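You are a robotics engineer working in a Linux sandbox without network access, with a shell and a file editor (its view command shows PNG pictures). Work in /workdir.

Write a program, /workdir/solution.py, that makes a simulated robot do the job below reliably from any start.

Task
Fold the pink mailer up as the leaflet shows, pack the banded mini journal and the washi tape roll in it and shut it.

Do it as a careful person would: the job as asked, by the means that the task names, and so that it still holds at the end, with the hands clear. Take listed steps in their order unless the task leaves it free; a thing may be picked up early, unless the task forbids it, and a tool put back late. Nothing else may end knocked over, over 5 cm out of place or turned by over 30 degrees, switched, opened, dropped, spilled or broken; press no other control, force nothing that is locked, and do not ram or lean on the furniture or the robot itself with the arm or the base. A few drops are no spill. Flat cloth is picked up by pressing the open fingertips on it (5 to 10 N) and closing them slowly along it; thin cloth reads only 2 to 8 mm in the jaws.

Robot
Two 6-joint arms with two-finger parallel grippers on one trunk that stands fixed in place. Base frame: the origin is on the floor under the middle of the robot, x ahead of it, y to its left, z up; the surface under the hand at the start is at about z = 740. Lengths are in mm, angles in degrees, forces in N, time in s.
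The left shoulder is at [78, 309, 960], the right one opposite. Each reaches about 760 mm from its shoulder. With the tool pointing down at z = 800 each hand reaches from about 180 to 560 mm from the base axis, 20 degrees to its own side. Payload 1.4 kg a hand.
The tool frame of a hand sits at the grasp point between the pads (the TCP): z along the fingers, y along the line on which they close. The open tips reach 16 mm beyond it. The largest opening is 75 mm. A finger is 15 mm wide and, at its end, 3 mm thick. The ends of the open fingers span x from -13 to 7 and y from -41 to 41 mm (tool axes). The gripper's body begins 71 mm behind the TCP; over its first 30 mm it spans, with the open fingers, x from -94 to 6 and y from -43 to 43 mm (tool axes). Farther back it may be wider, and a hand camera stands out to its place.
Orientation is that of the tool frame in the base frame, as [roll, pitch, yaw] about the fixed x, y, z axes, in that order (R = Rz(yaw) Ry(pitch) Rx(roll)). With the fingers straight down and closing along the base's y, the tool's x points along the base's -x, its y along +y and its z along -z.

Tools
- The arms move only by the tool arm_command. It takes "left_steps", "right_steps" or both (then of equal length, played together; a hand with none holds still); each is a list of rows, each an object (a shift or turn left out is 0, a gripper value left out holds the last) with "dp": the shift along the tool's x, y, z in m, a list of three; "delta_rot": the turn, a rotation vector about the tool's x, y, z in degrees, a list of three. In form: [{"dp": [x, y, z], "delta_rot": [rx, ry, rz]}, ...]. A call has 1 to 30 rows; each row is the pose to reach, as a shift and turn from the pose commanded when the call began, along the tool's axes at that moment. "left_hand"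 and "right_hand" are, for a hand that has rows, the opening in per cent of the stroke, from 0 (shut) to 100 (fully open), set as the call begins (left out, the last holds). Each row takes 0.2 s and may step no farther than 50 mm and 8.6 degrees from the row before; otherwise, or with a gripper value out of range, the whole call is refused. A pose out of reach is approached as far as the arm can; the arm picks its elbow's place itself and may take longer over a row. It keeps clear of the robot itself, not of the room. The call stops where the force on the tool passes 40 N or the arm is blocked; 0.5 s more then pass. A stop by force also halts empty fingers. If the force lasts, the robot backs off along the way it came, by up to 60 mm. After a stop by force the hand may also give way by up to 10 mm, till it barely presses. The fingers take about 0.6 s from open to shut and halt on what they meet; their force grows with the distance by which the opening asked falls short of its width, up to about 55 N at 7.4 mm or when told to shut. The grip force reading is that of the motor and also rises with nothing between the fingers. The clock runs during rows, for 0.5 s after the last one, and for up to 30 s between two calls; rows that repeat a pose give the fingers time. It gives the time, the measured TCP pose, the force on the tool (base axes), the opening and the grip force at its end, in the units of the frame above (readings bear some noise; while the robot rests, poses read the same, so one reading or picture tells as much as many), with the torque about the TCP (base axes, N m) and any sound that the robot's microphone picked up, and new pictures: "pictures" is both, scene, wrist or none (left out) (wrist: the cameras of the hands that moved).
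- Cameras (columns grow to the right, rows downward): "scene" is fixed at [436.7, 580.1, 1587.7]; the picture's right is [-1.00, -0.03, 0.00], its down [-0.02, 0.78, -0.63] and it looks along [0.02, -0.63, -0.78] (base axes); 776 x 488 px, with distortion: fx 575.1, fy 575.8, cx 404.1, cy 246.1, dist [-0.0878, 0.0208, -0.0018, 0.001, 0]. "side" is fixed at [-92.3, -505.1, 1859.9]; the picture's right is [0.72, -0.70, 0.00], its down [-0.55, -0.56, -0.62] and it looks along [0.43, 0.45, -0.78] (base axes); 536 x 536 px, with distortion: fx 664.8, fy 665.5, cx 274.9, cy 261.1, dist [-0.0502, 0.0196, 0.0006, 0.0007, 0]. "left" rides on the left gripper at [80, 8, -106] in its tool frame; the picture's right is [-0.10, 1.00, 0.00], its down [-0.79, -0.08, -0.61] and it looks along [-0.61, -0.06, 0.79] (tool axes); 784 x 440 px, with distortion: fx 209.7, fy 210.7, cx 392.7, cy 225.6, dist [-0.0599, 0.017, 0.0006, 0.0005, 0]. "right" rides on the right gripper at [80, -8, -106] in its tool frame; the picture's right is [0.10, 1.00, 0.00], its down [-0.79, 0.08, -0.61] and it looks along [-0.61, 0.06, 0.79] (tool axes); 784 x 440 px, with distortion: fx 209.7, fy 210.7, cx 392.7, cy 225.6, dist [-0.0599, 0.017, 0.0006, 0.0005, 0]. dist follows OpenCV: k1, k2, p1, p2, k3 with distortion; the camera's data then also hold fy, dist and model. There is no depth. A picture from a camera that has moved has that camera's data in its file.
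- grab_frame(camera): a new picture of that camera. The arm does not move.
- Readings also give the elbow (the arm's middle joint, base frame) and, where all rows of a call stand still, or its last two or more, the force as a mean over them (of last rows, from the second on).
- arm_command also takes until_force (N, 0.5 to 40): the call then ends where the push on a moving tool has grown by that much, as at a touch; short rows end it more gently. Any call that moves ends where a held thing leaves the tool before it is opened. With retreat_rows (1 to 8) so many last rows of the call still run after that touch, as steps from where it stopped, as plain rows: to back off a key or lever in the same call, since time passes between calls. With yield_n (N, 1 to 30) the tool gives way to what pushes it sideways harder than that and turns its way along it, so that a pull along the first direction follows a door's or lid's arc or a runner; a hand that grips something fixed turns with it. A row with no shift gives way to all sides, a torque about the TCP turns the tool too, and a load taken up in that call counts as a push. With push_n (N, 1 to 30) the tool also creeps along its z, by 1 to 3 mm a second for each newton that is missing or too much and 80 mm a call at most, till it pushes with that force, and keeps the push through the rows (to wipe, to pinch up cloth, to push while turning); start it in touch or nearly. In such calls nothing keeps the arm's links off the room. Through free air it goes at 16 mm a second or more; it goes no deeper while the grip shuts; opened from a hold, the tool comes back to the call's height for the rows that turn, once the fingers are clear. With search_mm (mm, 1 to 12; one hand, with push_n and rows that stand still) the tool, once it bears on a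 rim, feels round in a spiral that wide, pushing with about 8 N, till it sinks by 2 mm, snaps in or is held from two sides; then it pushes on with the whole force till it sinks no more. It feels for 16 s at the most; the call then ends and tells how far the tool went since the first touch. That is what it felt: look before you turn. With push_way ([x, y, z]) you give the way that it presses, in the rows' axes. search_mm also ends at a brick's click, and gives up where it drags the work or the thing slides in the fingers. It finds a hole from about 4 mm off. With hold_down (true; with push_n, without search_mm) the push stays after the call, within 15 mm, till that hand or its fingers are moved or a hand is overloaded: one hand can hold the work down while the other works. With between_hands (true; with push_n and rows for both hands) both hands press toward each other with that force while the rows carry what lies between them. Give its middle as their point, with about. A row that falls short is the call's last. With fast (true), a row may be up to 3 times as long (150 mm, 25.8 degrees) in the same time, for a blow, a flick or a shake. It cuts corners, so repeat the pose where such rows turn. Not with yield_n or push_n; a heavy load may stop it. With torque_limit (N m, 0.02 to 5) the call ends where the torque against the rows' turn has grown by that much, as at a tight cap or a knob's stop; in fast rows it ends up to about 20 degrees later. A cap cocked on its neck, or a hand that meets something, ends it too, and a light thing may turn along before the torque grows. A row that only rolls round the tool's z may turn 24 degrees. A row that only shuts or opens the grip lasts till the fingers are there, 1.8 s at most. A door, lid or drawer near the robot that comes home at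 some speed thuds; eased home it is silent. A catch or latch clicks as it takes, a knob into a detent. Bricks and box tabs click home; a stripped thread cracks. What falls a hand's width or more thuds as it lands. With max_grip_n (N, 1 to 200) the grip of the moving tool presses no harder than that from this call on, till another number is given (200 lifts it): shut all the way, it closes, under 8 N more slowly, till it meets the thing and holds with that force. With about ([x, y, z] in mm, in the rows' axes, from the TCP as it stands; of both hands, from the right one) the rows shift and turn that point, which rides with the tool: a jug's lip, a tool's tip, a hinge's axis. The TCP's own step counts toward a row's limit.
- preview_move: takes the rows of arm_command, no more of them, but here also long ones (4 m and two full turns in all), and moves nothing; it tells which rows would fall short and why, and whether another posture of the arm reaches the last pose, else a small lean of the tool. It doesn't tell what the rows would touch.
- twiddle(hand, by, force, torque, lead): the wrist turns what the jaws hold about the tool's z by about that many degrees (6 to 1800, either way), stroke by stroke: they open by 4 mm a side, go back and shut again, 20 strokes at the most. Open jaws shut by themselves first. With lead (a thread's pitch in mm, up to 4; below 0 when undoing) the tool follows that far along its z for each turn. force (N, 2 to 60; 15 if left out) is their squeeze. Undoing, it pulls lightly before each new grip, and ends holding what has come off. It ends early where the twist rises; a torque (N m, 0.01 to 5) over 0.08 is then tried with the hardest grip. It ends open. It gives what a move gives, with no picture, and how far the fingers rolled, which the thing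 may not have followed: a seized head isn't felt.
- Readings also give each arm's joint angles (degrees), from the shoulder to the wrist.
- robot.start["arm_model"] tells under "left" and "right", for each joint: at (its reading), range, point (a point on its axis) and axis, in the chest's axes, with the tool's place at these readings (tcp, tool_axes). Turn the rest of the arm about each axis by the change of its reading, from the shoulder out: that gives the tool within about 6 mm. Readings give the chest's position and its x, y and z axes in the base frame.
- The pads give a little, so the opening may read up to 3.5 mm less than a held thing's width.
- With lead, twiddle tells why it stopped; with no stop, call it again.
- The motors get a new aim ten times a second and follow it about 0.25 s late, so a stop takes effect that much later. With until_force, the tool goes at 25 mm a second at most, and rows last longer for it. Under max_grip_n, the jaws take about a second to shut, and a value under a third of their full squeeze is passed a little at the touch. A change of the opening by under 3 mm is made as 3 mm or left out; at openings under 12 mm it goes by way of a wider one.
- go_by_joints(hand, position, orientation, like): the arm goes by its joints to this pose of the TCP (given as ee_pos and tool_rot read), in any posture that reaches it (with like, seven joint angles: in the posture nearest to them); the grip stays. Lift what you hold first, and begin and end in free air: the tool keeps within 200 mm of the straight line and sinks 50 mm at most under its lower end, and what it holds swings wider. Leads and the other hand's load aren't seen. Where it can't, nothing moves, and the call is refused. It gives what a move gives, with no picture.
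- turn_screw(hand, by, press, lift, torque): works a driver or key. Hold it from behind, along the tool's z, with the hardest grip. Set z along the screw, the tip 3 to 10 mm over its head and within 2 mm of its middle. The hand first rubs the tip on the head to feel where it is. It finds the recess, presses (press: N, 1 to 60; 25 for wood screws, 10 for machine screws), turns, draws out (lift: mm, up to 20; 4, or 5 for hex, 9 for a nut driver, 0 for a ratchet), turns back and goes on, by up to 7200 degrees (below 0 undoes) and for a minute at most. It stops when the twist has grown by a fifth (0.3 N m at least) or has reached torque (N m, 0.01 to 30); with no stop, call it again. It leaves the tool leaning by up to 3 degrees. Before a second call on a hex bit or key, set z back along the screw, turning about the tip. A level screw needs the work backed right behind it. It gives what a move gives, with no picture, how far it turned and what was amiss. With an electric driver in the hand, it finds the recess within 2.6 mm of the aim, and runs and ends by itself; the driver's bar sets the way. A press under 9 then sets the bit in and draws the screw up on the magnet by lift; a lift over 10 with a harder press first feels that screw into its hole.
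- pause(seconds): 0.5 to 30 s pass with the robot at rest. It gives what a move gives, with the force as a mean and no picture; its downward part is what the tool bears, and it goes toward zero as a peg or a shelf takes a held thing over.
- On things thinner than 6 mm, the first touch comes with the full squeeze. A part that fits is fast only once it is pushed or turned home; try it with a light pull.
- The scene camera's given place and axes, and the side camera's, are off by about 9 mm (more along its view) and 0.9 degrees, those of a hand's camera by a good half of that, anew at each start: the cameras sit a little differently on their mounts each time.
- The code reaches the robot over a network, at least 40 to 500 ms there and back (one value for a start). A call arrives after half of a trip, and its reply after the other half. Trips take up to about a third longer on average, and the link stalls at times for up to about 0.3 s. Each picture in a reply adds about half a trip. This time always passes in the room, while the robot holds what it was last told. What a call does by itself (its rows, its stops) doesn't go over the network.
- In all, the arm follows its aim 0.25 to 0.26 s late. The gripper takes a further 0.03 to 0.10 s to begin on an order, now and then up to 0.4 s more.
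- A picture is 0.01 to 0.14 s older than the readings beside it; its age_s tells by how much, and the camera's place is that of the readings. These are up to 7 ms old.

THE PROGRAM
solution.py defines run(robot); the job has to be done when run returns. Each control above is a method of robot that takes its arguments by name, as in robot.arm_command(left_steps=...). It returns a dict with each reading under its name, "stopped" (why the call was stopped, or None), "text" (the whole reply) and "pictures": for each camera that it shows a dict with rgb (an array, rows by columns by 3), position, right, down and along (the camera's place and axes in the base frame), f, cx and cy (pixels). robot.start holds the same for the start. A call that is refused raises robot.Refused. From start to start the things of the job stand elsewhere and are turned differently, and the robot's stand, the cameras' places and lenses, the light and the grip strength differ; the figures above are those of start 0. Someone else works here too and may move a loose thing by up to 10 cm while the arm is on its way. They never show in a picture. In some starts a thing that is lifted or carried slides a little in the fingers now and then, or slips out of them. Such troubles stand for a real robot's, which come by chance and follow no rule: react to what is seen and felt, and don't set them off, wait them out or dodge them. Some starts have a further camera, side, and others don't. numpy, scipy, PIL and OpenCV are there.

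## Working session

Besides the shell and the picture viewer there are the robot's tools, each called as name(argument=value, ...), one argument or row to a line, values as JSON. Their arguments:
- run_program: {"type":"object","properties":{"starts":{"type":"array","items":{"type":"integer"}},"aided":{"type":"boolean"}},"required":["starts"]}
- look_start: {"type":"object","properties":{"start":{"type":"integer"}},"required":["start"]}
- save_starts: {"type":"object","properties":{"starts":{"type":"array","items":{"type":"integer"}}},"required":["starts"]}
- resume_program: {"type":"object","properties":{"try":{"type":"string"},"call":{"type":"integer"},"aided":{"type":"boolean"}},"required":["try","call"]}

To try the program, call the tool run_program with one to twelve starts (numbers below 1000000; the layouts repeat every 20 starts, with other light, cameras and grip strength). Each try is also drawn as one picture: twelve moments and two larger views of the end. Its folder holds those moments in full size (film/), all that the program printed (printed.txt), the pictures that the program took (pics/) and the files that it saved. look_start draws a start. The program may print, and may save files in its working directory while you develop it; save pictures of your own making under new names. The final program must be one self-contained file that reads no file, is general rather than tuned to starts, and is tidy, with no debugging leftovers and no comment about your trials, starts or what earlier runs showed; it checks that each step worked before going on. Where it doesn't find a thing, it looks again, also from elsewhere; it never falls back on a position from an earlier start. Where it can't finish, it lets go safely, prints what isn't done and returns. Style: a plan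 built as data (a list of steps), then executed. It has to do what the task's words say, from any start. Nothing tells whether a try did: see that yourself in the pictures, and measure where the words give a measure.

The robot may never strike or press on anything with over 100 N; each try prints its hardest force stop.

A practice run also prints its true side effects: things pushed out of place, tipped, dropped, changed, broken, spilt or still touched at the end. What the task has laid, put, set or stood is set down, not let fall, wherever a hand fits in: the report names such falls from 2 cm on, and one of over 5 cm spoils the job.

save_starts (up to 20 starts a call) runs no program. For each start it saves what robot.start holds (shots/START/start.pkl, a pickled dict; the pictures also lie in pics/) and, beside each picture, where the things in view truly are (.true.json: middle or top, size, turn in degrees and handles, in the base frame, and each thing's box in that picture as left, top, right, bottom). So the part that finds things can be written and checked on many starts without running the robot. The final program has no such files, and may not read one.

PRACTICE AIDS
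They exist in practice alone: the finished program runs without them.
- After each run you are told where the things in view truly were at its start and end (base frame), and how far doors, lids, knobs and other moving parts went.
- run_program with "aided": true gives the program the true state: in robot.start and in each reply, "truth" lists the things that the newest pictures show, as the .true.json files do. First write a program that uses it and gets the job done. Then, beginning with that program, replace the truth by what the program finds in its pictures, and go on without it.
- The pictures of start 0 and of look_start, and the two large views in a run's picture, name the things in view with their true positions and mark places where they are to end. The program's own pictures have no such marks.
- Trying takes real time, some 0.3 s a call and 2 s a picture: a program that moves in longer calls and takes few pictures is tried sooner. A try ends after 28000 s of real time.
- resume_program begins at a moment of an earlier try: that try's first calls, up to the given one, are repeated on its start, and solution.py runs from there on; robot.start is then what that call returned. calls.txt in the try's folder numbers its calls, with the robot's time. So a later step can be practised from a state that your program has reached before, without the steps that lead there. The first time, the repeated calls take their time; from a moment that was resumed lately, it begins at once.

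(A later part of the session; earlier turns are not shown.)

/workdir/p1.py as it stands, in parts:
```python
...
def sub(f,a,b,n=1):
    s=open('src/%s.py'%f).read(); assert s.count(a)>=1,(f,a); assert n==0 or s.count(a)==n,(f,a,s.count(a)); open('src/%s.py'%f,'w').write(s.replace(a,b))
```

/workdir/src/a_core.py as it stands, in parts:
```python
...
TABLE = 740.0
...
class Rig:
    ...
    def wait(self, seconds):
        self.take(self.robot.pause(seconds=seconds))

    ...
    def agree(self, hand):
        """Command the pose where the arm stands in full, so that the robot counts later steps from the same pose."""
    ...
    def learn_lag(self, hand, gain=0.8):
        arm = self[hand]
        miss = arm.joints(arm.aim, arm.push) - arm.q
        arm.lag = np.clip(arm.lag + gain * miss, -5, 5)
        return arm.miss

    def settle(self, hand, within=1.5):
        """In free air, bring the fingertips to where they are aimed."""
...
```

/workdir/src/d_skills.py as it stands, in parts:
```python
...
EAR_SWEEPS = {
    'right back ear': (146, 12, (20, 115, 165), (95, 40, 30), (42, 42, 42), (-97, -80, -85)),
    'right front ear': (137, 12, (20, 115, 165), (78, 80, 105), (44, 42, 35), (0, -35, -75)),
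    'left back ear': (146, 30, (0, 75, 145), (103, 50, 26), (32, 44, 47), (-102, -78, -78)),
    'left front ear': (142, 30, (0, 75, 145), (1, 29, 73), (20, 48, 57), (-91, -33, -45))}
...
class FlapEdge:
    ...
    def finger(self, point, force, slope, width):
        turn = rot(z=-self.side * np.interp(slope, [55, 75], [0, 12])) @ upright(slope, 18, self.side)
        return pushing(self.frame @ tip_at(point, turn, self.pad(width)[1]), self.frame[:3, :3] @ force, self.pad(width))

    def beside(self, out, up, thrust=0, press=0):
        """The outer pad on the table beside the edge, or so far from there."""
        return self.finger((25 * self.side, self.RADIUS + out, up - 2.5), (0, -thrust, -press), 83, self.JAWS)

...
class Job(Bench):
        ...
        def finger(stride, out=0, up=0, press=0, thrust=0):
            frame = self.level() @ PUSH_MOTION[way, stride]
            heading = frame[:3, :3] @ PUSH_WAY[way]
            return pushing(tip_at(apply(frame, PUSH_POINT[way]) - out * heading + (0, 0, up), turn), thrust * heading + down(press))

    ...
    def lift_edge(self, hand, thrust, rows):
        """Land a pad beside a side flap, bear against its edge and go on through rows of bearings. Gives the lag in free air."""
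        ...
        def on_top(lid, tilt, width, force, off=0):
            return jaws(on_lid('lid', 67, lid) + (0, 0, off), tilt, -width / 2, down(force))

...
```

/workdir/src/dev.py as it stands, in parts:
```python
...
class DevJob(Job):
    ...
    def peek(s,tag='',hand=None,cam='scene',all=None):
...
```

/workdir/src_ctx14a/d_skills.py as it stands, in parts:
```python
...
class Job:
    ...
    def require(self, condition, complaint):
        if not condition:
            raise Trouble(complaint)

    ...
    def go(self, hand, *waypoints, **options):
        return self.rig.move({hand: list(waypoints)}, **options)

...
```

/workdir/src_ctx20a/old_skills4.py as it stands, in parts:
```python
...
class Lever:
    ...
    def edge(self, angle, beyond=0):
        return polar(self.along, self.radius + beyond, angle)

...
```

```bash
cd /workdir; cat src/b_model.py; sed -n 150,424p src/c_vision.py
```

```text
# ---------------------------------------------------------------- the mailer
# Its frame: origin in the middle of the floor, x to the right, y toward the lid.
# A panel's frame: x along its crease, y away from it, z out of its inner face.

CARD = 3.0


def crease(x, y, heading):
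    return shift(x, y) @ rot(z=heading - 90)


def mirrored(half):
    return half + [(-x, y) for x, y in half[::-1]]


def panel_table():
    """name: (parent, crease in the parent's frame, outline)"""
    ear = [(3.5, 0), (3.5, 45), (6.5, 48), (39.5, 48), (54.5, 22), (56, 0)]
    wing = [(3.5, 0), (6.5, 13), (16.5, 28), (32.5, 41), (45.5, 49.5), (75.5, 49.5), (92.5, 0)]
    table = {
        'floor': (None, shift(z=CARD / 2), mirrored([(88.3, -51.5), (88.3, 51.5)])),
        'front': ('floor', crease(0, -51.5, -90), mirrored([(85, 0), (85, 57.5), (10, 57.5), (7, 50.5), (2, 47.7)])),
        'back': ('floor', crease(0, 51.5, 90), mirrored([(85, 0), (85, 58)])),
        'lid': ('back', crease(0, 58, 90), mirrored([(77, 0), (77, 100)])),
        'flap': ('lid', crease(0, 100, 90), mirrored([(73, 0), (73, 31.5), (70.3, 41.5), (63, 48.8), (53, 51.5)]))}
    for side, s in SIDE.items():
        out = 90 - 90 * s
        table.update({
            side + ' front ear': ('front', crease(-85 * s, 0, 180 - out), [(s * x, y) for x, y in ear]),
            side + ' back ear': ('back', crease(85 * s, 0, out), [(-s * x, y) for x, y in ear]),
            side + ' wing': ('lid', crease(77 * s, 0, out), [(-s * x, y) for x, y in wing]),
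            side + ' outer': ('floor', crease(88.3 * s, 0, out), mirrored([(53, 0), (53, 57.9)])),
            side + ' top': (side + ' outer', crease(0, 57.9, 90), mirrored([(49, 0), (49, 6.9)])),
            side + ' inner': (side + ' top', crease(0, 6.9, 90), mirrored([(49, 0), (45.5, 56.9), (8.5, 56.9), (8.5, 59.9)]))})
    return table


PANELS = panel_table()
CREASES = [name for name in PANELS if name != 'floor']


def dots_on(outline, step=7):
    outline = np.array(outline, np.float32)
    grid = np.mgrid[-90:91:step, -52:101:step].reshape(2, -1).T
    inside = [p for p in grid if cv2.pointPolygonTest(outline, (float(p[0]), float(p[1])), False) > 0]
    rim = [p for a, b in zip(outline, np.roll(outline, 1, 0)) for p in np.linspace(a, b, 2 + int(np.linalg.norm(b - a) / step))]
    dots = np.array(inside + rim)
    return np.c_[dots, np.zeros(len(dots))]


CORNERS = {name: np.c_[outline, np.zeros(len(outline))] for name, (_, _, outline) in PANELS.items()}
DOTS = {name: dots_on(outline) for name, (_, _, outline) in PANELS.items()}


class Mailer:
    """Where the mailer lies and how far each crease is folded."""

    def __init__(self, frame, angles=None):
        self.frame = frame
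        self.angles = dict(angles or dict.fromkeys(CREASES, 0.0))

    def folded(self, changes):
        return Mailer(self.frame, {**self.angles, **changes})

    def placed(self, x, y, yaw, pitch=0, roll=0, lift=0):
        """The same mailer at a stance: its lowest corner is lift above the table."""
        box = Mailer(rot(z=yaw) @ rot(y=roll) @ rot(x=pitch), self.angles)
        box.frame = shift(x, y, TABLE + CARD / 2 + lift - box.corners()[:, 2].min()) @ box.frame
        return box

    def stance(self):
        pitch, roll, yaw = Rotation.from_matrix(self.frame[:3, :3]).as_euler('xyz', degrees=True)
        return np.array([*self.frame[:2, 3], yaw, pitch, roll, self.corners()[:, 2].min() - TABLE - CARD / 2])

    def toward(self, other, share):
        angles = {name: angle + share * (other.angles[name] - angle) for name, angle in self.angles.items()}
        return Mailer(self.frame, angles).placed(*self.stance() + share * (other.stance() - self.stance()))

    def hinge(self, name):
        """The frame that a panel would have with its own crease flat."""
        parent, place, _ = PANELS[name]
        return (self.frame if parent is None else self.panel(parent)) @ place

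    def panel(self, name):
        return self.hinge(name) @ rot(x=self.angles.get(name, 0))

    def panels(self):
        frames = {None: self.frame}
        for name, (parent, place, _) in PANELS.items():
            frames[name] = frames[parent] @ place @ rot(x=self.angles.get(name, 0))
        return frames

    def dots(self, table=DOTS):
        frames = self.panels()
        return np.vstack([apply(frames[name], table[name]) for name in PANELS])

    def corners(self):
        return self.dots(CORNERS)

    def corners_of(self, name):
        return apply(self.panel(name), CORNERS[name])


def upright(angle, lean, camera):
    """Tool turn in a crease's frame: the fingers lie in the plane at angle about the crease, the wrist
    leans toward the camera's side by lean, and that side is +x or -x."""
    T = np.eye(4)
    T[:3, 2] = -camera * sin(lean), -cos(lean), 0
    T[:3, 0] = camera * cos(lean), -sin(lean), 0
    T[:3, 1] = np.cross(T[:3, 2], T[:3, 0])
    return rot(x=angle) @ T


def leaning(hand, heading, lean, spin=0):
    """Tool turn in the mailer's frame: the wrist leans to the front (heading 0) or to the hand's own side (90);
    the camera is on that side, turned further by spin."""
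    return rot(z=heading * SIDE[hand]) @ rot(x=lean) @ rot(z=90 + spin * SIDE[hand]) @ DOWN


def tip_at(point, turn, across=0.0):
    """Tool pose with a fingertip, across off the tool's middle, at point."""
    return shift(*point) @ turn @ shift(*-(TIP + [0, across, 0]))


def polar(along, radius, angle):
    return np.array([along, radius * cos(angle), radius * sin(angle)])
        pink = pinkness(tones[:, :-10])
        clear = np.where(outline[:, None], fall[..., PINK] / 0.2, (np.abs(fall[..., BRIGHT]) + fall[..., PINK]) / 0.3) * pink
        rows, best = np.arange(len(pixels)), np.argmax(np.tanh(clear) * (1 - 0.5 * (offsets / reach) ** 2), 1)
        for _ in range(3):
            best = np.clip(best + np.argmax([clear[rows, np.clip(best + k, 0, len(offsets) - 1)] for k in (-1, 0, 1)], 0) - 1, 1, len(offsets) - 2)
        a, b, c = (clear[rows, best + k] for k in (-1, 0, 1))
        peak = offsets[best] + np.clip(0.25 * (a - c) / np.minimum(a - 2 * b + c, -1e-6), -0.5, 0.5)
        return peak, np.clip((b - 0.25) / 0.4, 0, 1)

    @cached_property
    def votes(self):
        """At half size: 1 where the picture is pink, -1 where it isn't, 0 behind the robot."""
        votes = 2 * pinkness(self.tones[::2, ::2]) - 1
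        rays = self.balls[:, :3] - self.pose[:3, 3]
        ahead = unit(rays) @ self.pose[:3, 2] > 0.35
        across = unit(np.cross(rays, self.pose[:3, 2] + 1e-6))
        ways = np.array([across * cos(a) + np.cross(unit(rays), across) * sin(a) for a in range(0, 360, 40)])
        for rim in self.project(self.balls[:, :3] + ways * self.balls[:, 3:]).transpose(1, 0, 2)[ahead]:
            cv2.fillConvexPoly(votes, np.int32(np.clip(rim / 2, -3000, 3000)), 0)
        return votes

    def overlap(self, corners):
        """How much more pink than other colours the panels with these corners cover, in pixels."""
        mask, pixels = np.zeros(self.votes.shape, np.uint8), np.int32(np.clip(self.project(corners), -4000, 4000) * 4)
        for outline in np.split(pixels, SPLITS):
            cv2.fillPoly(mask, [outline], 1, shift=3)
        return 4 * cv2.mean(self.votes, mask)[0] * cv2.countNonZero(mask)

    def support(self, box):
        """How many points of the mailer's outline should be seen, and how many of them are."""
        _, _, pixels, normals, outline = self.edges(box)
        offsets, clear = self.match(pixels[outline], normals[outline], outline[outline], 4)
        return np.array([outline.sum(), np.sum((clear > 0.3) & (np.abs(offsets) < 2))])


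def ramp(values, none, full):
    return np.clip((values - none) / (full - none), 0, 1)


def pinkness(tones):
    return ramp(tones[..., PINK], 0.06, 0.18)


def rosy(tones):
    return ramp(tones[..., PINK], 0.02, 0.13) * ramp(tones[..., BLUE], 0.1, -0.05)


def tinted(tones):
    return ramp(tones[..., PINK], 0.02, 0.1)


def table_top(tones):
    return np.maximum(pinkness(tones), ramp(tones[..., BRIGHT], -0.9, -0.6) * ramp(tones[..., BLUE], -0.45, -0.25))


def sky_blue(tones):
    return ramp(tones[..., BLUE], 0.15, 0.3) * ramp(tones[..., PINK], 0.06, 0.02) * ramp(tones[..., BRIGHT], -1.2, -0.9)


def green(tones):
    return ramp(tones[..., PINK], -0.03, -0.07)


def plain(tones):
    return 1 - tinted(tones) - sky_blue(tones)


def navy(tones):
    return ramp(tones[..., BRIGHT], -0.35, -0.65) * ramp(np.abs(tones[..., PINK] - 0.11), 0.1, 0.06) * ramp(tones[..., BLUE], -0.1, 0.05)


def evidence(views, likeness, grid, screen=None, inside=False):
    """How the views vote on a colour at a grid of points. What lies in line with the mailer screen is passed over;
    inside it, only what lies behind its panels."""
    votes, points = 0, grid.reshape(-1, 3)
    for view in views:
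        shown = view.shows(points)
        if screen is not None:
            shown &= view.cast(frames_of(screen), points).max(0) <= (0 if inside else -np.inf)
        votes = votes + (2 * likeness(view.sample(view.project(grid))) - 1) * shown.reshape(grid.shape[:2])
    return votes


def scan(views, likeness, parts, middle, span, cell, yaws, screen=None):
    """Search the table round middle for a thing. Its parts are (sign, dots): dots that have its colour, or that lack it.
    Gives how well the views, each adding up to 1, bear out the weakest part at the best place, and that place."""
    dots = np.vstack([part for _, part in parts])
    rim, count = int(np.hypot(*dots[:, :2].T).max() / cell) + 1, int(span / cell)
    steps = np.arange(-count - rim, count + rim + 1) * cell
    grid = np.stack(np.meshgrid(middle[0] + steps, middle[1] + steps, [TABLE], indexing='ij'), -1)[:, :, 0]
    maps = {height: evidence(views, likeness, grid + (0, 0, height), screen) for height in set(dots[:, 2])}

    def agreement(part, yaw):
        cells = np.round(apply(rot(z=yaw), part)[:, :2] / cell).astype(int) + rim
        return sum(maps[height][i:i + 2 * count + 1, k:k + 2 * count + 1] for (i, k), height in zip(cells, part[:, 2])) / len(part)

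    found = []
    for yaw in yaws:
        scores = np.array([sign * agreement(part, yaw) for sign, part in parts])
        score = (2 * scores.min(0) + scores.mean(0)) / 3
        i, k = np.unravel_index(score.argmax(), score.shape)
        found.append((score[i, k], (*grid[i + rim, k + rim, :2], yaw)))
    return max(found)


def ring(radius, x=0, y=0):
    return np.array([(x + radius * cos(a), y + radius * sin(a), 0) for a in np.linspace(0, 360, 4 + int(radius), endpoint=False)])


def line(*corners):
    return np.array([(*p, 0) for a, b in zip(corners, corners[1:]) for p in np.linspace(a, b, 10)])


def oblong(x, y):
    return line((-x, -y), (x, -y), (x, y), (-x, y), (-x, -y))


class Pattern:
    """How a thing's top looks, and how finely it has to be sought."""

    def __init__(self, likeness, parts, yaws, cell):
        self.likeness, self.parts, self.yaws, self.cell = likeness, parts, yaws, cell

    def seek(self, views, height, middle, span, screen):
        """How clearly the views show it at this height, and its frame on the table."""
        parts = [(sign, part + (0, 0, height)) for sign, part in self.parts]
        _, place = scan(views, self.likeness, parts, middle, span, self.cell, self.yaws, screen)
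        score, place = scan(views, self.likeness, parts, place, 3 * self.cell, 0.4 * self.cell, place[2] + np.arange(-6, 7, 1.5), screen)
        return score, on_table(*place)


def on_leaflet(xs, ys):
    return np.array([(x, y * cos(LEAFLET_SLOPE), y * sin(LEAFLET_SLOPE)) for x in xs for y in ys])


LEAFLET_SLOPE = 59
PATTERNS = {
    'leaflet': Pattern(tinted, [(1, on_leaflet((-172, -135, -98, -38, 0, 38, 87, 183), (36, 62))), (1, on_leaflet((-150, -120, -15, 15, 120, 150), (135,))),
                                (-1, on_leaflet((-195, -75, -60, 62, 205), (36, 62, 135))), (-1, on_leaflet(range(-180, 181, 30), (4, 94)))], range(-150, -29, 4), 8),
    'board': Pattern(navy, [(1, oblong(46, 86)), (1, oblong(41, 80)), (-1, oblong(55, 95))], range(0, 180, 5), 4),
    'tape': Pattern(sky_blue, [(1, ring(18.3)), (-1, ring(9)), (-1, ring(27))], [0], 2),
    'back cover': Pattern(green, [(1, oblong(11, 31)), (1, line((-22, -33), (-22, 33))), (-1, line((18.3, -33), (18.3, 33))),
                                  (-1, line((-20, -43), (20, -43))), (-1, line((-20, 43), (20, 43)))], range(0, 360, 8), 2.5),
    'cover': Pattern(rosy, [(1, line((18.3, -33), (18.3, 33))), (1, ring(6, 2, 4.5)), (-1, line((-20, -30), (-20, 30))),
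                            (-1, line((-15, 24), (11, 24), (11, 33))), (-1, line((-15, -18), (11, -18), (11, -33)))], range(0, 360, 8), 2.5)}


def flat_doubt(distance, angle):
    """The doubt of a mailer that lies on the table and whose creases are known."""
    return np.r_[distance, distance, 1e-3, 1e-3, 1e-3, angle, [1e-3] * len(CREASES)]


def find(box, views):
    """The mailer, folded as it is, wherever it stands on the table."""
    dots = Mailer(np.eye(4), box.angles).dots()[::9]
    dots[:, 2] = np.round(dots[:, 2] / 30) * 30
    return box.placed(*scan(views, pinkness, [(1, dots)], (350, 130), 300, 8, range(-180, 180, 5))[1])


def frames_of(box):
    frames = box.panels()
    return np.array([frames[name] for name in NAMES])


def fit(box, views, doubt, reaches=(16, 8, 4, 3)):
    """Move the mailer, its creases and the cameras onto the edges in the pictures.
    doubt is how far the mailer's six freedoms and its creases may be off. Gives the mailer and the covariance."""
    count = len(doubt)
    prior = inv(block_diag(np.diag(np.square(doubt)), *[view.doubt for view in views]))
    x, given, starts = np.zeros(len(prior)), box, [view.pose for view in views]
    for reach in reaches:
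        seen = []
        for view in views:
            index, points, pixels, normals, outline = view.edges(box)
            offsets, clear = view.match(pixels, normals, outline, reach)
            frames = frames_of(box)[RIM_PANEL[index]]
            local = np.einsum('nji,nj->ni', frames[:, :3, :3], points - frames[:, :3, 3])
            seen.append((RIM_PANEL[index], local, pixels + offsets[:, None] * normals, normals, clear * np.where(outline, 1, 0.35)))
        for scale in np.array([0.6, 0.35, 0.2]) * reach + 0.3:
            frames, A, b = frames_of(box), prior.copy(), -prior @ x
            for k, (view, (panel, local, found, normals, weight)) in enumerate(zip(views, seen)):
                points = np.einsum('nij,nj->ni', frames[panel, :3, :3], local) + frames[panel, :3, 3]
                pixels = view.project(points)
                miss = np.sum((found - pixels) * normals, 1)
                pull = np.sum((view.project(points + 0.1 * np.eye(3)[:, None]) - pixels) * normals, 2).T * 10
                J = np.zeros((len(miss), len(x)))
                J[:, :6] = np.c_[pull, np.radians(np.cross(points - box.frame[:3, 3], pull))]
                levers = np.cross(points[:, None] - frames[1:, :3, 3], pull[:, None])
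                J[:, 6:count] = np.radians(np.sum(levers * frames[1:, :3, 0], 2)) * CARRIED[panel]
                J[:, count + 6 * k:][:, :6] = -np.c_[pull, np.radians(np.cross(points - view.pose[:3, 3], pull))]
                weight = weight / (1 + (miss / scale) ** 2) ** 2 / max(2.0, reach / 2) ** 2
                A += J.T @ (J * weight[:, None])
                b += J.T @ (weight * miss)
            x = x + np.linalg.solve(A, b)
            box = Mailer(nudged(given.frame, x[:6]), {name: given.angles[name] + d for name, d in zip(CREASES, x[6:])})
            for view, start, step in zip(views, starts, x[count:].reshape(-1, 6)):
                view.pose = nudged(start, step)
    return box, inv(A)


def support(box, views):
    """The share of the mailer's outline that the views bear out."""
    expected, seen = sum(view.support(box) for view in views)
    return seen / max(expected, 30)


def coverage(box, views):
    """A function that tells how well variants of the mailer cover the pink in the views, in square mm."""
    sizes = [np.linalg.norm(box.dots() - view.pose[:3, 3], axis=1).min() / view.picture['f'] for view in views]

    def covered(variant):
        corners = variant.corners()
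        return sum(view.overlap(corners) * size ** 2 for view, size in zip(views, sizes))
    return covered


def climb(box, views, variants):
    """Go from variant to variant of the mailer for as long as it then covers the pink markedly better."""
    covered = coverage(box, views)
    for _ in range(20):
        other = max(variants(box), key=covered)
        if covered(other) < covered(box) + MARKED:
            break
        box = other
    return box


MARKED = 500
FLAP_STATES = [(0, 0, 0), (0, 50, 10), (25, 45, 10), (50, 50, 10), (52, 55, 63), (75, 70, 70), (90, 93, 86)]


def refolded(box):
    for name, change in product(CREASES, (-80, -40, -15, 15, 40, 80)):
        if (-75 if 'wing' in name else -20) < box.angles[name] + change < 125:
            yield box.folded({name: box.angles[name] + change})
    for side, angles in product(HANDS, FLAP_STATES):
        yield box.folded(dict(zip((side + ' outer', side + ' top', side + ' inner'), angles)))


def displaced(box):
    for step, size in product(np.diag([1, 1, 0.5]), (-40, -12, 12, 40)):
        yield box.placed(*place_of(box.frame) + size * step)


def locked(box):
    """The creases that rolled side walls keep from moving."""
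    sides = [side for side in HANDS if box.angles[side + ' top'] + box.angles[side + ' inner'] > 170 and box.angles[side + ' outer'] > 85]
    return [name for name in CREASES if name.split()[0] in sides and 'wing' not in name]


def follow(box, before, views, grip=None, held=()):
    """The mailer in the views, where it is expected as box and was last seen as before.
    grip is the pose of a hand that has it aloft, and held are the panels that are in a hand."""
    starts = [view.pose for view in views]

    def fitted(guess, *others):
        for view, start in zip(views, starts):
            view.pose = start
        creases = np.array([min(14, 5 + max(abs(guess.angles[name] - other.angles[name]) for other in others) / 3) for name in CREASES])
        creases[np.isin(CREASES, locked(guess))] = 0.1
        return fit(guess, views, np.r_[(8, 8, 2, 0.7, 0.7, 3) if grip is None else (8, 8, 8, 5, 5, 5), creases])[0]

    def slipped(box):
        for angle in (-15, -5, 5, 15):
            yield Mailer(grip @ rot(y=angle) @ inv(grip) @ box.frame, box.angles)

    def sprung(box):
        return (other for other in refolded(box) if all(np.allclose(other.panel(name), box.panel(name)) for name in held))

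    box = climb(box.placed(*place_of(box.frame)), views, displaced) if grip is None else climb(box, views, slipped)
    found = fitted(box, before)
    if grip is None and support(found, views) < 0.5:
        found = max(found, fitted(climb(find(box, views), views, displaced), before), key=coverage(box, views))
    other = climb(found, views, sprung)
    return found if other is found else fitted(other, before, found)
```

```bash
cd /workdir; cat src/dev.py r.py lg.sh
```

```text
# ---------------------------------------------------------------- development only
import pickle, os, sys, time, builtins, traceback
np.set_printoptions(precision=1, suppress=True, linewidth=200)
def print(*a):
    with open('log.txt','a') as f: builtins.print(*a,file=f)
def things(r):
    t=r.get('truth')
    if isinstance(t,dict): t=t.get('things',t)
    return {x['name']:x for x in t or []}
def tname(n):
    return 'pink mailer '+{'front':'front wall','back':'back wall','lid':'lid','flap':'tuck flap'}.get(n,n.replace('wing','lid wing').replace('outer','outer wall').replace('inner','inner wall').replace('top','wall top'))
def short(n): return ''.join(w[0] for w in n.split()) if ' ' in n else n
def true_box(t,box):
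    from scipy.optimize import least_squares
    known=[n for n in CREASES if tname(n) in t]; ang={n:t[tname(n)]['now'] if n in known else box.angles[n] for n in CREASES}
    free=[n for n in CREASES if n not in known]
    def make(x): return Mailer(nudged(box.frame,x[:6]),{**ang,**{n:ang[n]+v for n,v in zip(free,x[6:])}})
    def res(x):
        M=make(x); P=M.panels(); r=[0.02*x]
        if 'pink mailer' in t: r.append(apply(M.frame,[0,0,1.5])-t['pink mailer']['centre']-[0,0,0.3])
        for n in known:
            c=t[tname(n)]; H=P[n]; p=np.array(c['pivot'])-H[:3,3]+[0,0,0.3]; ax=np.array(c['axis'])
            r+=[(p@H[:3,1:3])*0.7,60*np.cross(ax,H[:3,0])]
        return np.concatenate(r)
    return make(least_squares(res,np.zeros(6+len(free)),diff_step=None,x_scale=1,max_nfev=6).x),known
class Spy:
    def __init__(s,robot,n=0): s.r=robot; s.n=n; s.start=robot.start; s.Refused=robot.Refused; s.truth={}
    def __getattr__(s,k):
        def f(**a):
            r=getattr(s.r,k)(**a); s.n+=1
            if k=='grab_frame': s.truth.update(things(r))
            if r.get('stopped'):
                h='left' if 'left hand' in r['stopped'] else 'right'; print(s.n,'STOP',r['stopped'][:70] if 'left the tool' in r['stopped'] else (r['stopped'][:260],r[h+'_ee_pos'],r[h+'_contact_force'],r[h+'_joint angles']))
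            for l in r['text'].split('\n'):
                if 'out of reach' in l:
                    h=l.split()[0]; print(s.n,'!! out of reach',h,l[l.find('(row'):][:90],r.get(h+'_ee_pos'),r.get(h+'_tool_rot'))
                elif 'sound' in l or 'heard' in l: print(s.n,'!!',l[:150])
            return r
        return f
def pack_view(v): return dict(pic={**{k:x for k,x in v.picture.items() if k!='rgb'}},png=cv2.imencode('.png',v.picture['rgb'])[1],pose=v.pose.copy(),doubt=v.doubt,balls=v.balls,white=v.white)
PEEK=''; CHEAT=True; TRACE=[]
SHORT={'find the mailer': 'survey', 'lift a side flap to carry it by': 'scoop1', 'fold up the back wall': 'back', 'fold up the front wall': 'front', 'fold in the right back ear': 'rbe', 'fold in the right front ear': 'rfe', 'crease the right side wall': 'scoop2', 'stand the right side wall': 'stand', 'roll the right inner wall in': 'roll', 'lean the lid back': 'lean', 'fold in the left back ear': 'lbe', 'fold in the left front ear': 'lfe', 'crease the left side wall': 'lift', 'stand the left side wall': 'stand2', 'roll the left inner wall in': 'roll2', 'pack the washi tape': 'pack1', 'pack the journal': 'pack2', 'fold the left lid wing': 'wing1', 'fold the right lid wing': 'wing2', 'fold the tuck flap': 'bend', 'shut the lid': 'shut', 'press the lid home': 'press', 'see that it stays shut': 'end'}
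PLAN=[p._replace(title=SHORT.get(p.title,p.title)) for p in PLAN]
class DevJob(Job):
    def __init__(s,robot,state=None):
        if state: Eyes.__init__=lambda e,rig: setattr(e,'rig',rig)
        Job.__init__(s,Spy(robot)); s.gauge=np.eye(4); s.step=''; s.hold=None; s.cheats=0
        if state:
            d=pickle.load(open('/workdir/runs/%s/st_%d.pkl'%state,'rb')); s.rig.robot.n=state[1]
            for h in HANDS: s.rig[h].agreed=True; s.rig[h].__dict__.update(d[h])
            s.box=s.seen=Mailer(d['frame'],d['angles']); s.__dict__.update(d['more']); s.eyes.__dict__.update(d['eyes'])
        raw=s.eyes.views
        def views(*a,**k):
            s.rig.robot.truth={}; V=raw(*a,**k); s.shots=[pack_view(v) for v in V]; return V
        s.eyes.views=views
    def mark(s,tag=''):
        n=s.rig.robot.n; d={h:s.rig[h].__dict__ for h in HANDS}
        d.update(frame=s.box.frame,angles=s.box.angles,more={k:v for k,v in s.__dict__.items() if k not in ('rig','box','seen','eyes','shots','hold')}|{'hold':s.hold and (s.hold[0].__name__,)+s.hold[1:]},eyes={k:v for k,v in s.eyes.__dict__.items() if k not in ('rig','views')})
        pickle.dump(d,open('st_%d.pkl'%n,'wb')); print('MARK',n,tag,'t=%.0f'%s.rig.reply['time'],s.box.stance().round().astype(int),' '.join('%s=%.0f'%(short(n),a) for n,a in s.box.angles.items() if abs(a)>2))
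    def true(s):
        M,known=true_box(s.rig.robot.truth,Mailer(inv(s.gauge)@s.box.frame,s.box.angles)); return Mailer(s.gauge@M.frame,M.angles),known
    def diff(s,M,known,all=None,least=2.5):
        o=['%s%s%.0f%s'%(short(n),'=' if n in known else '~',M.angles[n],'' if all else '(%.0f)'%s.box.angles[n]) for n in (all or CREASES) if all or abs(M.angles[n]-s.box.angles[n])>=least]
        d=gap(np.eye(4),inv(s.box.frame)@M.frame)
        if np.abs(d).max()>=1.5: o.append('off %s'%d.round().astype(int))
        return o,d
    def peek(s,tag='',hand=None,cam='scene',all=None):
        o=[]
        if PEEK=='all' or s.step in PEEK.split():
            s.rig.robot.truth={}
            for c in cam.split(): s.rig.robot.grab_frame(camera=c)
            o=s.diff(*s.true(),all)[0]
        for h in (hand or '').split():
            a=s.rig[h]; R=s.box.frame[:3,:3].T
            o.append('| err %s F %s w %.1f'%(R@(apply(a.pose,TIP)-apply(a.aim,TIP)),R@a.force,a.width))
        print(' ',s.rig.robot.n,tag,' '.join(o))
    def survey(s):
        Job.survey(s)
        if s.rig.robot.truth:
            s.gauge=np.eye(4); M=true_box(s.rig.robot.truth,s.box)[0]; M=true_box(s.rig.robot.truth,M)[0].placed(*place_of(M.frame)); s.gauge=s.box.frame@inv(M.frame); print('  gauge',place_of(s.box.frame)-place_of(M.frame),'miss',s.eyes.miss.std().round(2))
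    def look(s,hand=None):
        prior,before,grips=s.box,s.seen,dict(s.grips)
        try: Job.look(s,hand)
        except Trouble: s.note(prior,before,grips,hand,'LOST'); raise
        s.note(prior,before,grips,hand,'JUMP %s'%(place_of(s.box.frame)-place_of(prior.frame)) if np.linalg.norm(gap(prior.frame,s.box.frame))>25 else '')
    def note(s,prior,before,grips,hand,tag):
        if not s.rig.robot.truth: return
        M,known=s.true(); o,d=s.diff(M,known,least=4); n=s.rig.robot.n
        pickle.dump(dict(shots=s.shots,prior=(prior.frame,prior.angles),before=(before.frame,before.angles),true=(M.frame,M.angles),known=known,held=bool(grips),grip=next((s.rig[h].pose for h in grips),None),hand=hand,step=s.step),open('look_%04d.pkl'%n,'wb'))
        e={k:np.linalg.norm(M.corners_of(k)-s.box.corners_of(k),axis=1).max() for k in known+['floor']}; k=max(e,key=e.get); far=e['floor']>5
        print(' ',n,'look %.0f %s'%(e[k],short(k)),' '.join(o),tag,'CHEAT'*bool(CHEAT and e[k]>7))
        if CHEAT and e[k]>7:
            s.cheats+=1; s.box=Mailer(M.frame if far else s.box.frame,M.angles)
            if not s.grips: s.box=s.box.placed(*place_of(s.box.frame))
            s.seen=s.box; s.grips={h:(k,inv(s.box.panel(k))@s.rig[h].pose) for h,(k,_) in s.grips.items()}
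def play(robot,state=None,first=None,last=None):
    j=DevJob(robot,state); names=[p.title for p in PLAN]; t0=time.time(); j.troubles=[]
    i0=names.index(first) if first else 0; i1=names.index(last)+1 if last else len(PLAN)
    if isinstance(j.hold,tuple): j.hold=(getattr(Job,j.hold[0]),)+j.hold[1:]
    plan=[p._replace(action=(DevJob.survey,)) if p.title=='survey' else p for p in PLAN[i0:i1]]
    try:
        SETUP(j); left=execute(j,plan); t=j.rig.robot.truth; pickle.dump(TRACE,open('trace.pkl','wb'))
        builtins.print('LEFT '+left[0].title if left else 'done',j.troubles,j.cheats,'cheats',j.rig.clicks,'clicks %.0fs'%(time.time()-t0))
    except Exception as e:
        print(traceback.format_exc()[-900:]); builtins.print('CRASH',j.step,j.rig.robot.n,repr(e)[:80]); j.eyes.views()
def SETUP(j): pass
import sys,glob,re
# r.py RUN [pattern]: digest of the logs of a batch
for d in sorted(glob.glob('/workdir/runs/%s_start*'%sys.argv[1]),key=lambda x:int(x.split('start')[-1])):
    try: L=open(d+'/log.txt').read().split('\n')
    except: continue
    pat=sys.argv[2] if len(sys.argv)>2 else r'^\w+: |TROUBLE|regrouped|STOP(?!.*left the tool)|out of reach|thud|look (1[0-9]|[2-9][0-9])|Error'
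    print('==',d.split('/')[-1]); [print(l[:int(sys.argv[3]) if len(sys.argv)>3 else 170]) for l in L if re.search(pat,l)]
#!/bin/sh
# lg.sh RUN [from-regex] [lines]: narrow log
grep -v agreed runs/$1/log.txt | sed -n "/${2:-.}/,\$p" | sed -E 's/ (lt|li|rt|ri)=[89][0-9]\([89][0-9]\)//g; s/lfe=90.*//; s/  +/ /g; s/off \[ ?-?[0-2] -?[0-2] -?[0-3] -?[01] -?[01] -?[01]\]//' | cut -c1-${4:-130} | head -${3:-60}
```

```bash
cd /workdir; cp -r src src_ctx21a; cat > /tmp/ed1.py <<'EOF'
import sys; sys.path.insert(0,'/workdir')
from p1 import sub
# lag
sub('a_core','''    def bend(self, q, push):''','''    def relax(self, keep=0.0):
        """Drop the lag that was learnt against a load, or most of it."""
        self.lag = keep * self.lag

    def bend(self, q, push):''')
sub('a_core','''            self.agree(hand)
        poses, path =''','''            self.agree(hand)
        self[hand].relax()
        poses, path =''')
sub('d_skills','''        self.rig[hand].lag *= 0.3
        T, back''','''        self.rig[hand].relax(0.3)
        T, back''')
sub('d_skills','''go on through rows of bearings. Gives the lag in free air."""''','''go on through rows of bearings."""''')
sub('d_skills','''        self.rig.settle(hand, 1)
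        free = self.rig[hand].lag.copy()
        self.go(hand, edge.beside(6, -1)''','''        self.rig.settle(hand, 1)
        self.go(hand, edge.beside(6, -1)''')
sub('d_skills','''            self.rig.learn_lag(hand, 0.5)
        return free
''','''            self.rig.learn_lag(hand, 0.5)
''')
sub('d_skills','free = self.lift_edge(hand, 4,','self.lift_edge(hand, 4,')
sub('d_skills','free = self.lift_edge(hand, 11,','self.lift_edge(hand, 11,')
sub('d_skills','''            arm.lag = free
            self.go(hand, edge.beside(12, 32)''','''            arm.relax()
            self.go(hand, edge.beside(12, 32)''')
sub('d_skills','''        arm.lag = free
        self.peek('bitten', hand)  #dev''','''        arm.relax()
        self.peek('bitten', hand)  #dev''')
sub('d_skills','''        free = self.rig[hand].lag.copy()
        for rows in (((start, 0)''','''        for rows in (((start, 0)''')
sub('d_skills','''        self.rig[hand].lag = free
''','''        self.rig[hand].relax()
''')
sub('d_skills','np.interp(angle, [20, 90], [28, 55])','np.interp(angle, [20, 90], [38, 55])')
# ears
sub('d_skills','''        free = arm.lag.copy()
        for angle in (0, 20, 40, 60, 85, 110, goal - 10, goal):
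            self.go(hand, finger(angle, force=1.5), speed=60)
            self.peek('ear %d' % angle, hand, 'scene side' if 'side' in self.eyes.fixed else 'scene', all=[wall, name])  #dev
            self.rig.learn_lag(hand, 0.6)
        self.rig.wait(15)
        arm.lag = free
''','''        for sweep in ((0, 20, 40, 60, 85), [110], [goal - 10], [goal]):
            self.go(hand, *[finger(angle, force=1.5) for angle in sweep], speed=50)
            self.peek('ear %d' % sweep[-1], hand, 'scene side' if 'side' in self.eyes.fixed else 'scene', all=[wall, name])  #dev
            require(self.rig.learn_lag(hand, 0.6) < 20, 'the %s is caught' % name)
        self.rig.wait(15)
        self.rig[hand].relax()
''')
sub('d_skills','''        goal, height, angles, *turns = EAR_SWEEPS[name]
        arm = self.rig[hand]
''','''        goal, height, angles, *turns = EAR_SWEEPS[name]
''')
sub('d_skills',"'right back ear': (146, 12,","'right back ear': (146, 15,")
sub('d_skills',"'right front ear': (137, 12,","'right front ear': (137, 15,")
sub('d_skills',"            point[2] = max(point[2], TABLE + 12)\n","            point[2] = max(point[2], TABLE + 13)\n")
# wings, lid
sub('d_skills','''        free = arm.lag.copy()
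        for angle in (0, 20, 40, 55, 70''','''        for angle in (0, 20, 40, 55, 70''')
sub('d_skills','''        self.rig.wait(22)
        arm.lag = free
''','''        self.rig.wait(22)
        arm.relax()
''')
sub('d_skills','''        free = arm.lag.copy()
        for row in ((0, 72)''','''        for row in ((0, 72)''')
sub('d_skills','arm.lag = (free + arm.lag) / 2','arm.relax(0.5)')
sub('d_skills','''        arm.lag = free
        self.go(hand, on_top(92''','''        arm.relax()
        self.go(hand, on_top(92''')
sub('d_skills',"self.rig['left'].lag *= 0.3","self.rig['left'].relax(0.3)")
sub('d_skills',"""        arm.lag, T = 0.3 * arm.lag, arm.pose
""","""        arm.relax()
        T = arm.pose
""")
sub('d_skills',"require(score > 0.6, 'the %s is no longer there' % name)","require(score > 0.35, 'the %s is no longer there' % name)")
EOF
python3 /tmp/ed1.py; grep -n "free" src/d_skills.py; grep -n "def roll_wall" src/d_skills.py; cat p1.py
```

```text
15:    """A grip on an ear, from its free end, with the camera toward the wall's foot."""
41:    """Tool poses at the free edge of a side flap that lies flat, about the two creases at its top."""
428:        free = arm.lag.copy()
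439:        arm.lag = free
445:        arm.lag = free
805:        """End the present hold, park the free hands and take up the new one."""
420:    def roll_wall(self, hand):
import re
def sub(f,a,b,n=1):
    s=open('src/%s.py'%f).read(); assert s.count(a)>=1,(f,a); assert n==0 or s.count(a)==n,(f,a,s.count(a)); open('src/%s.py'%f,'w').write(s.replace(a,b))
```

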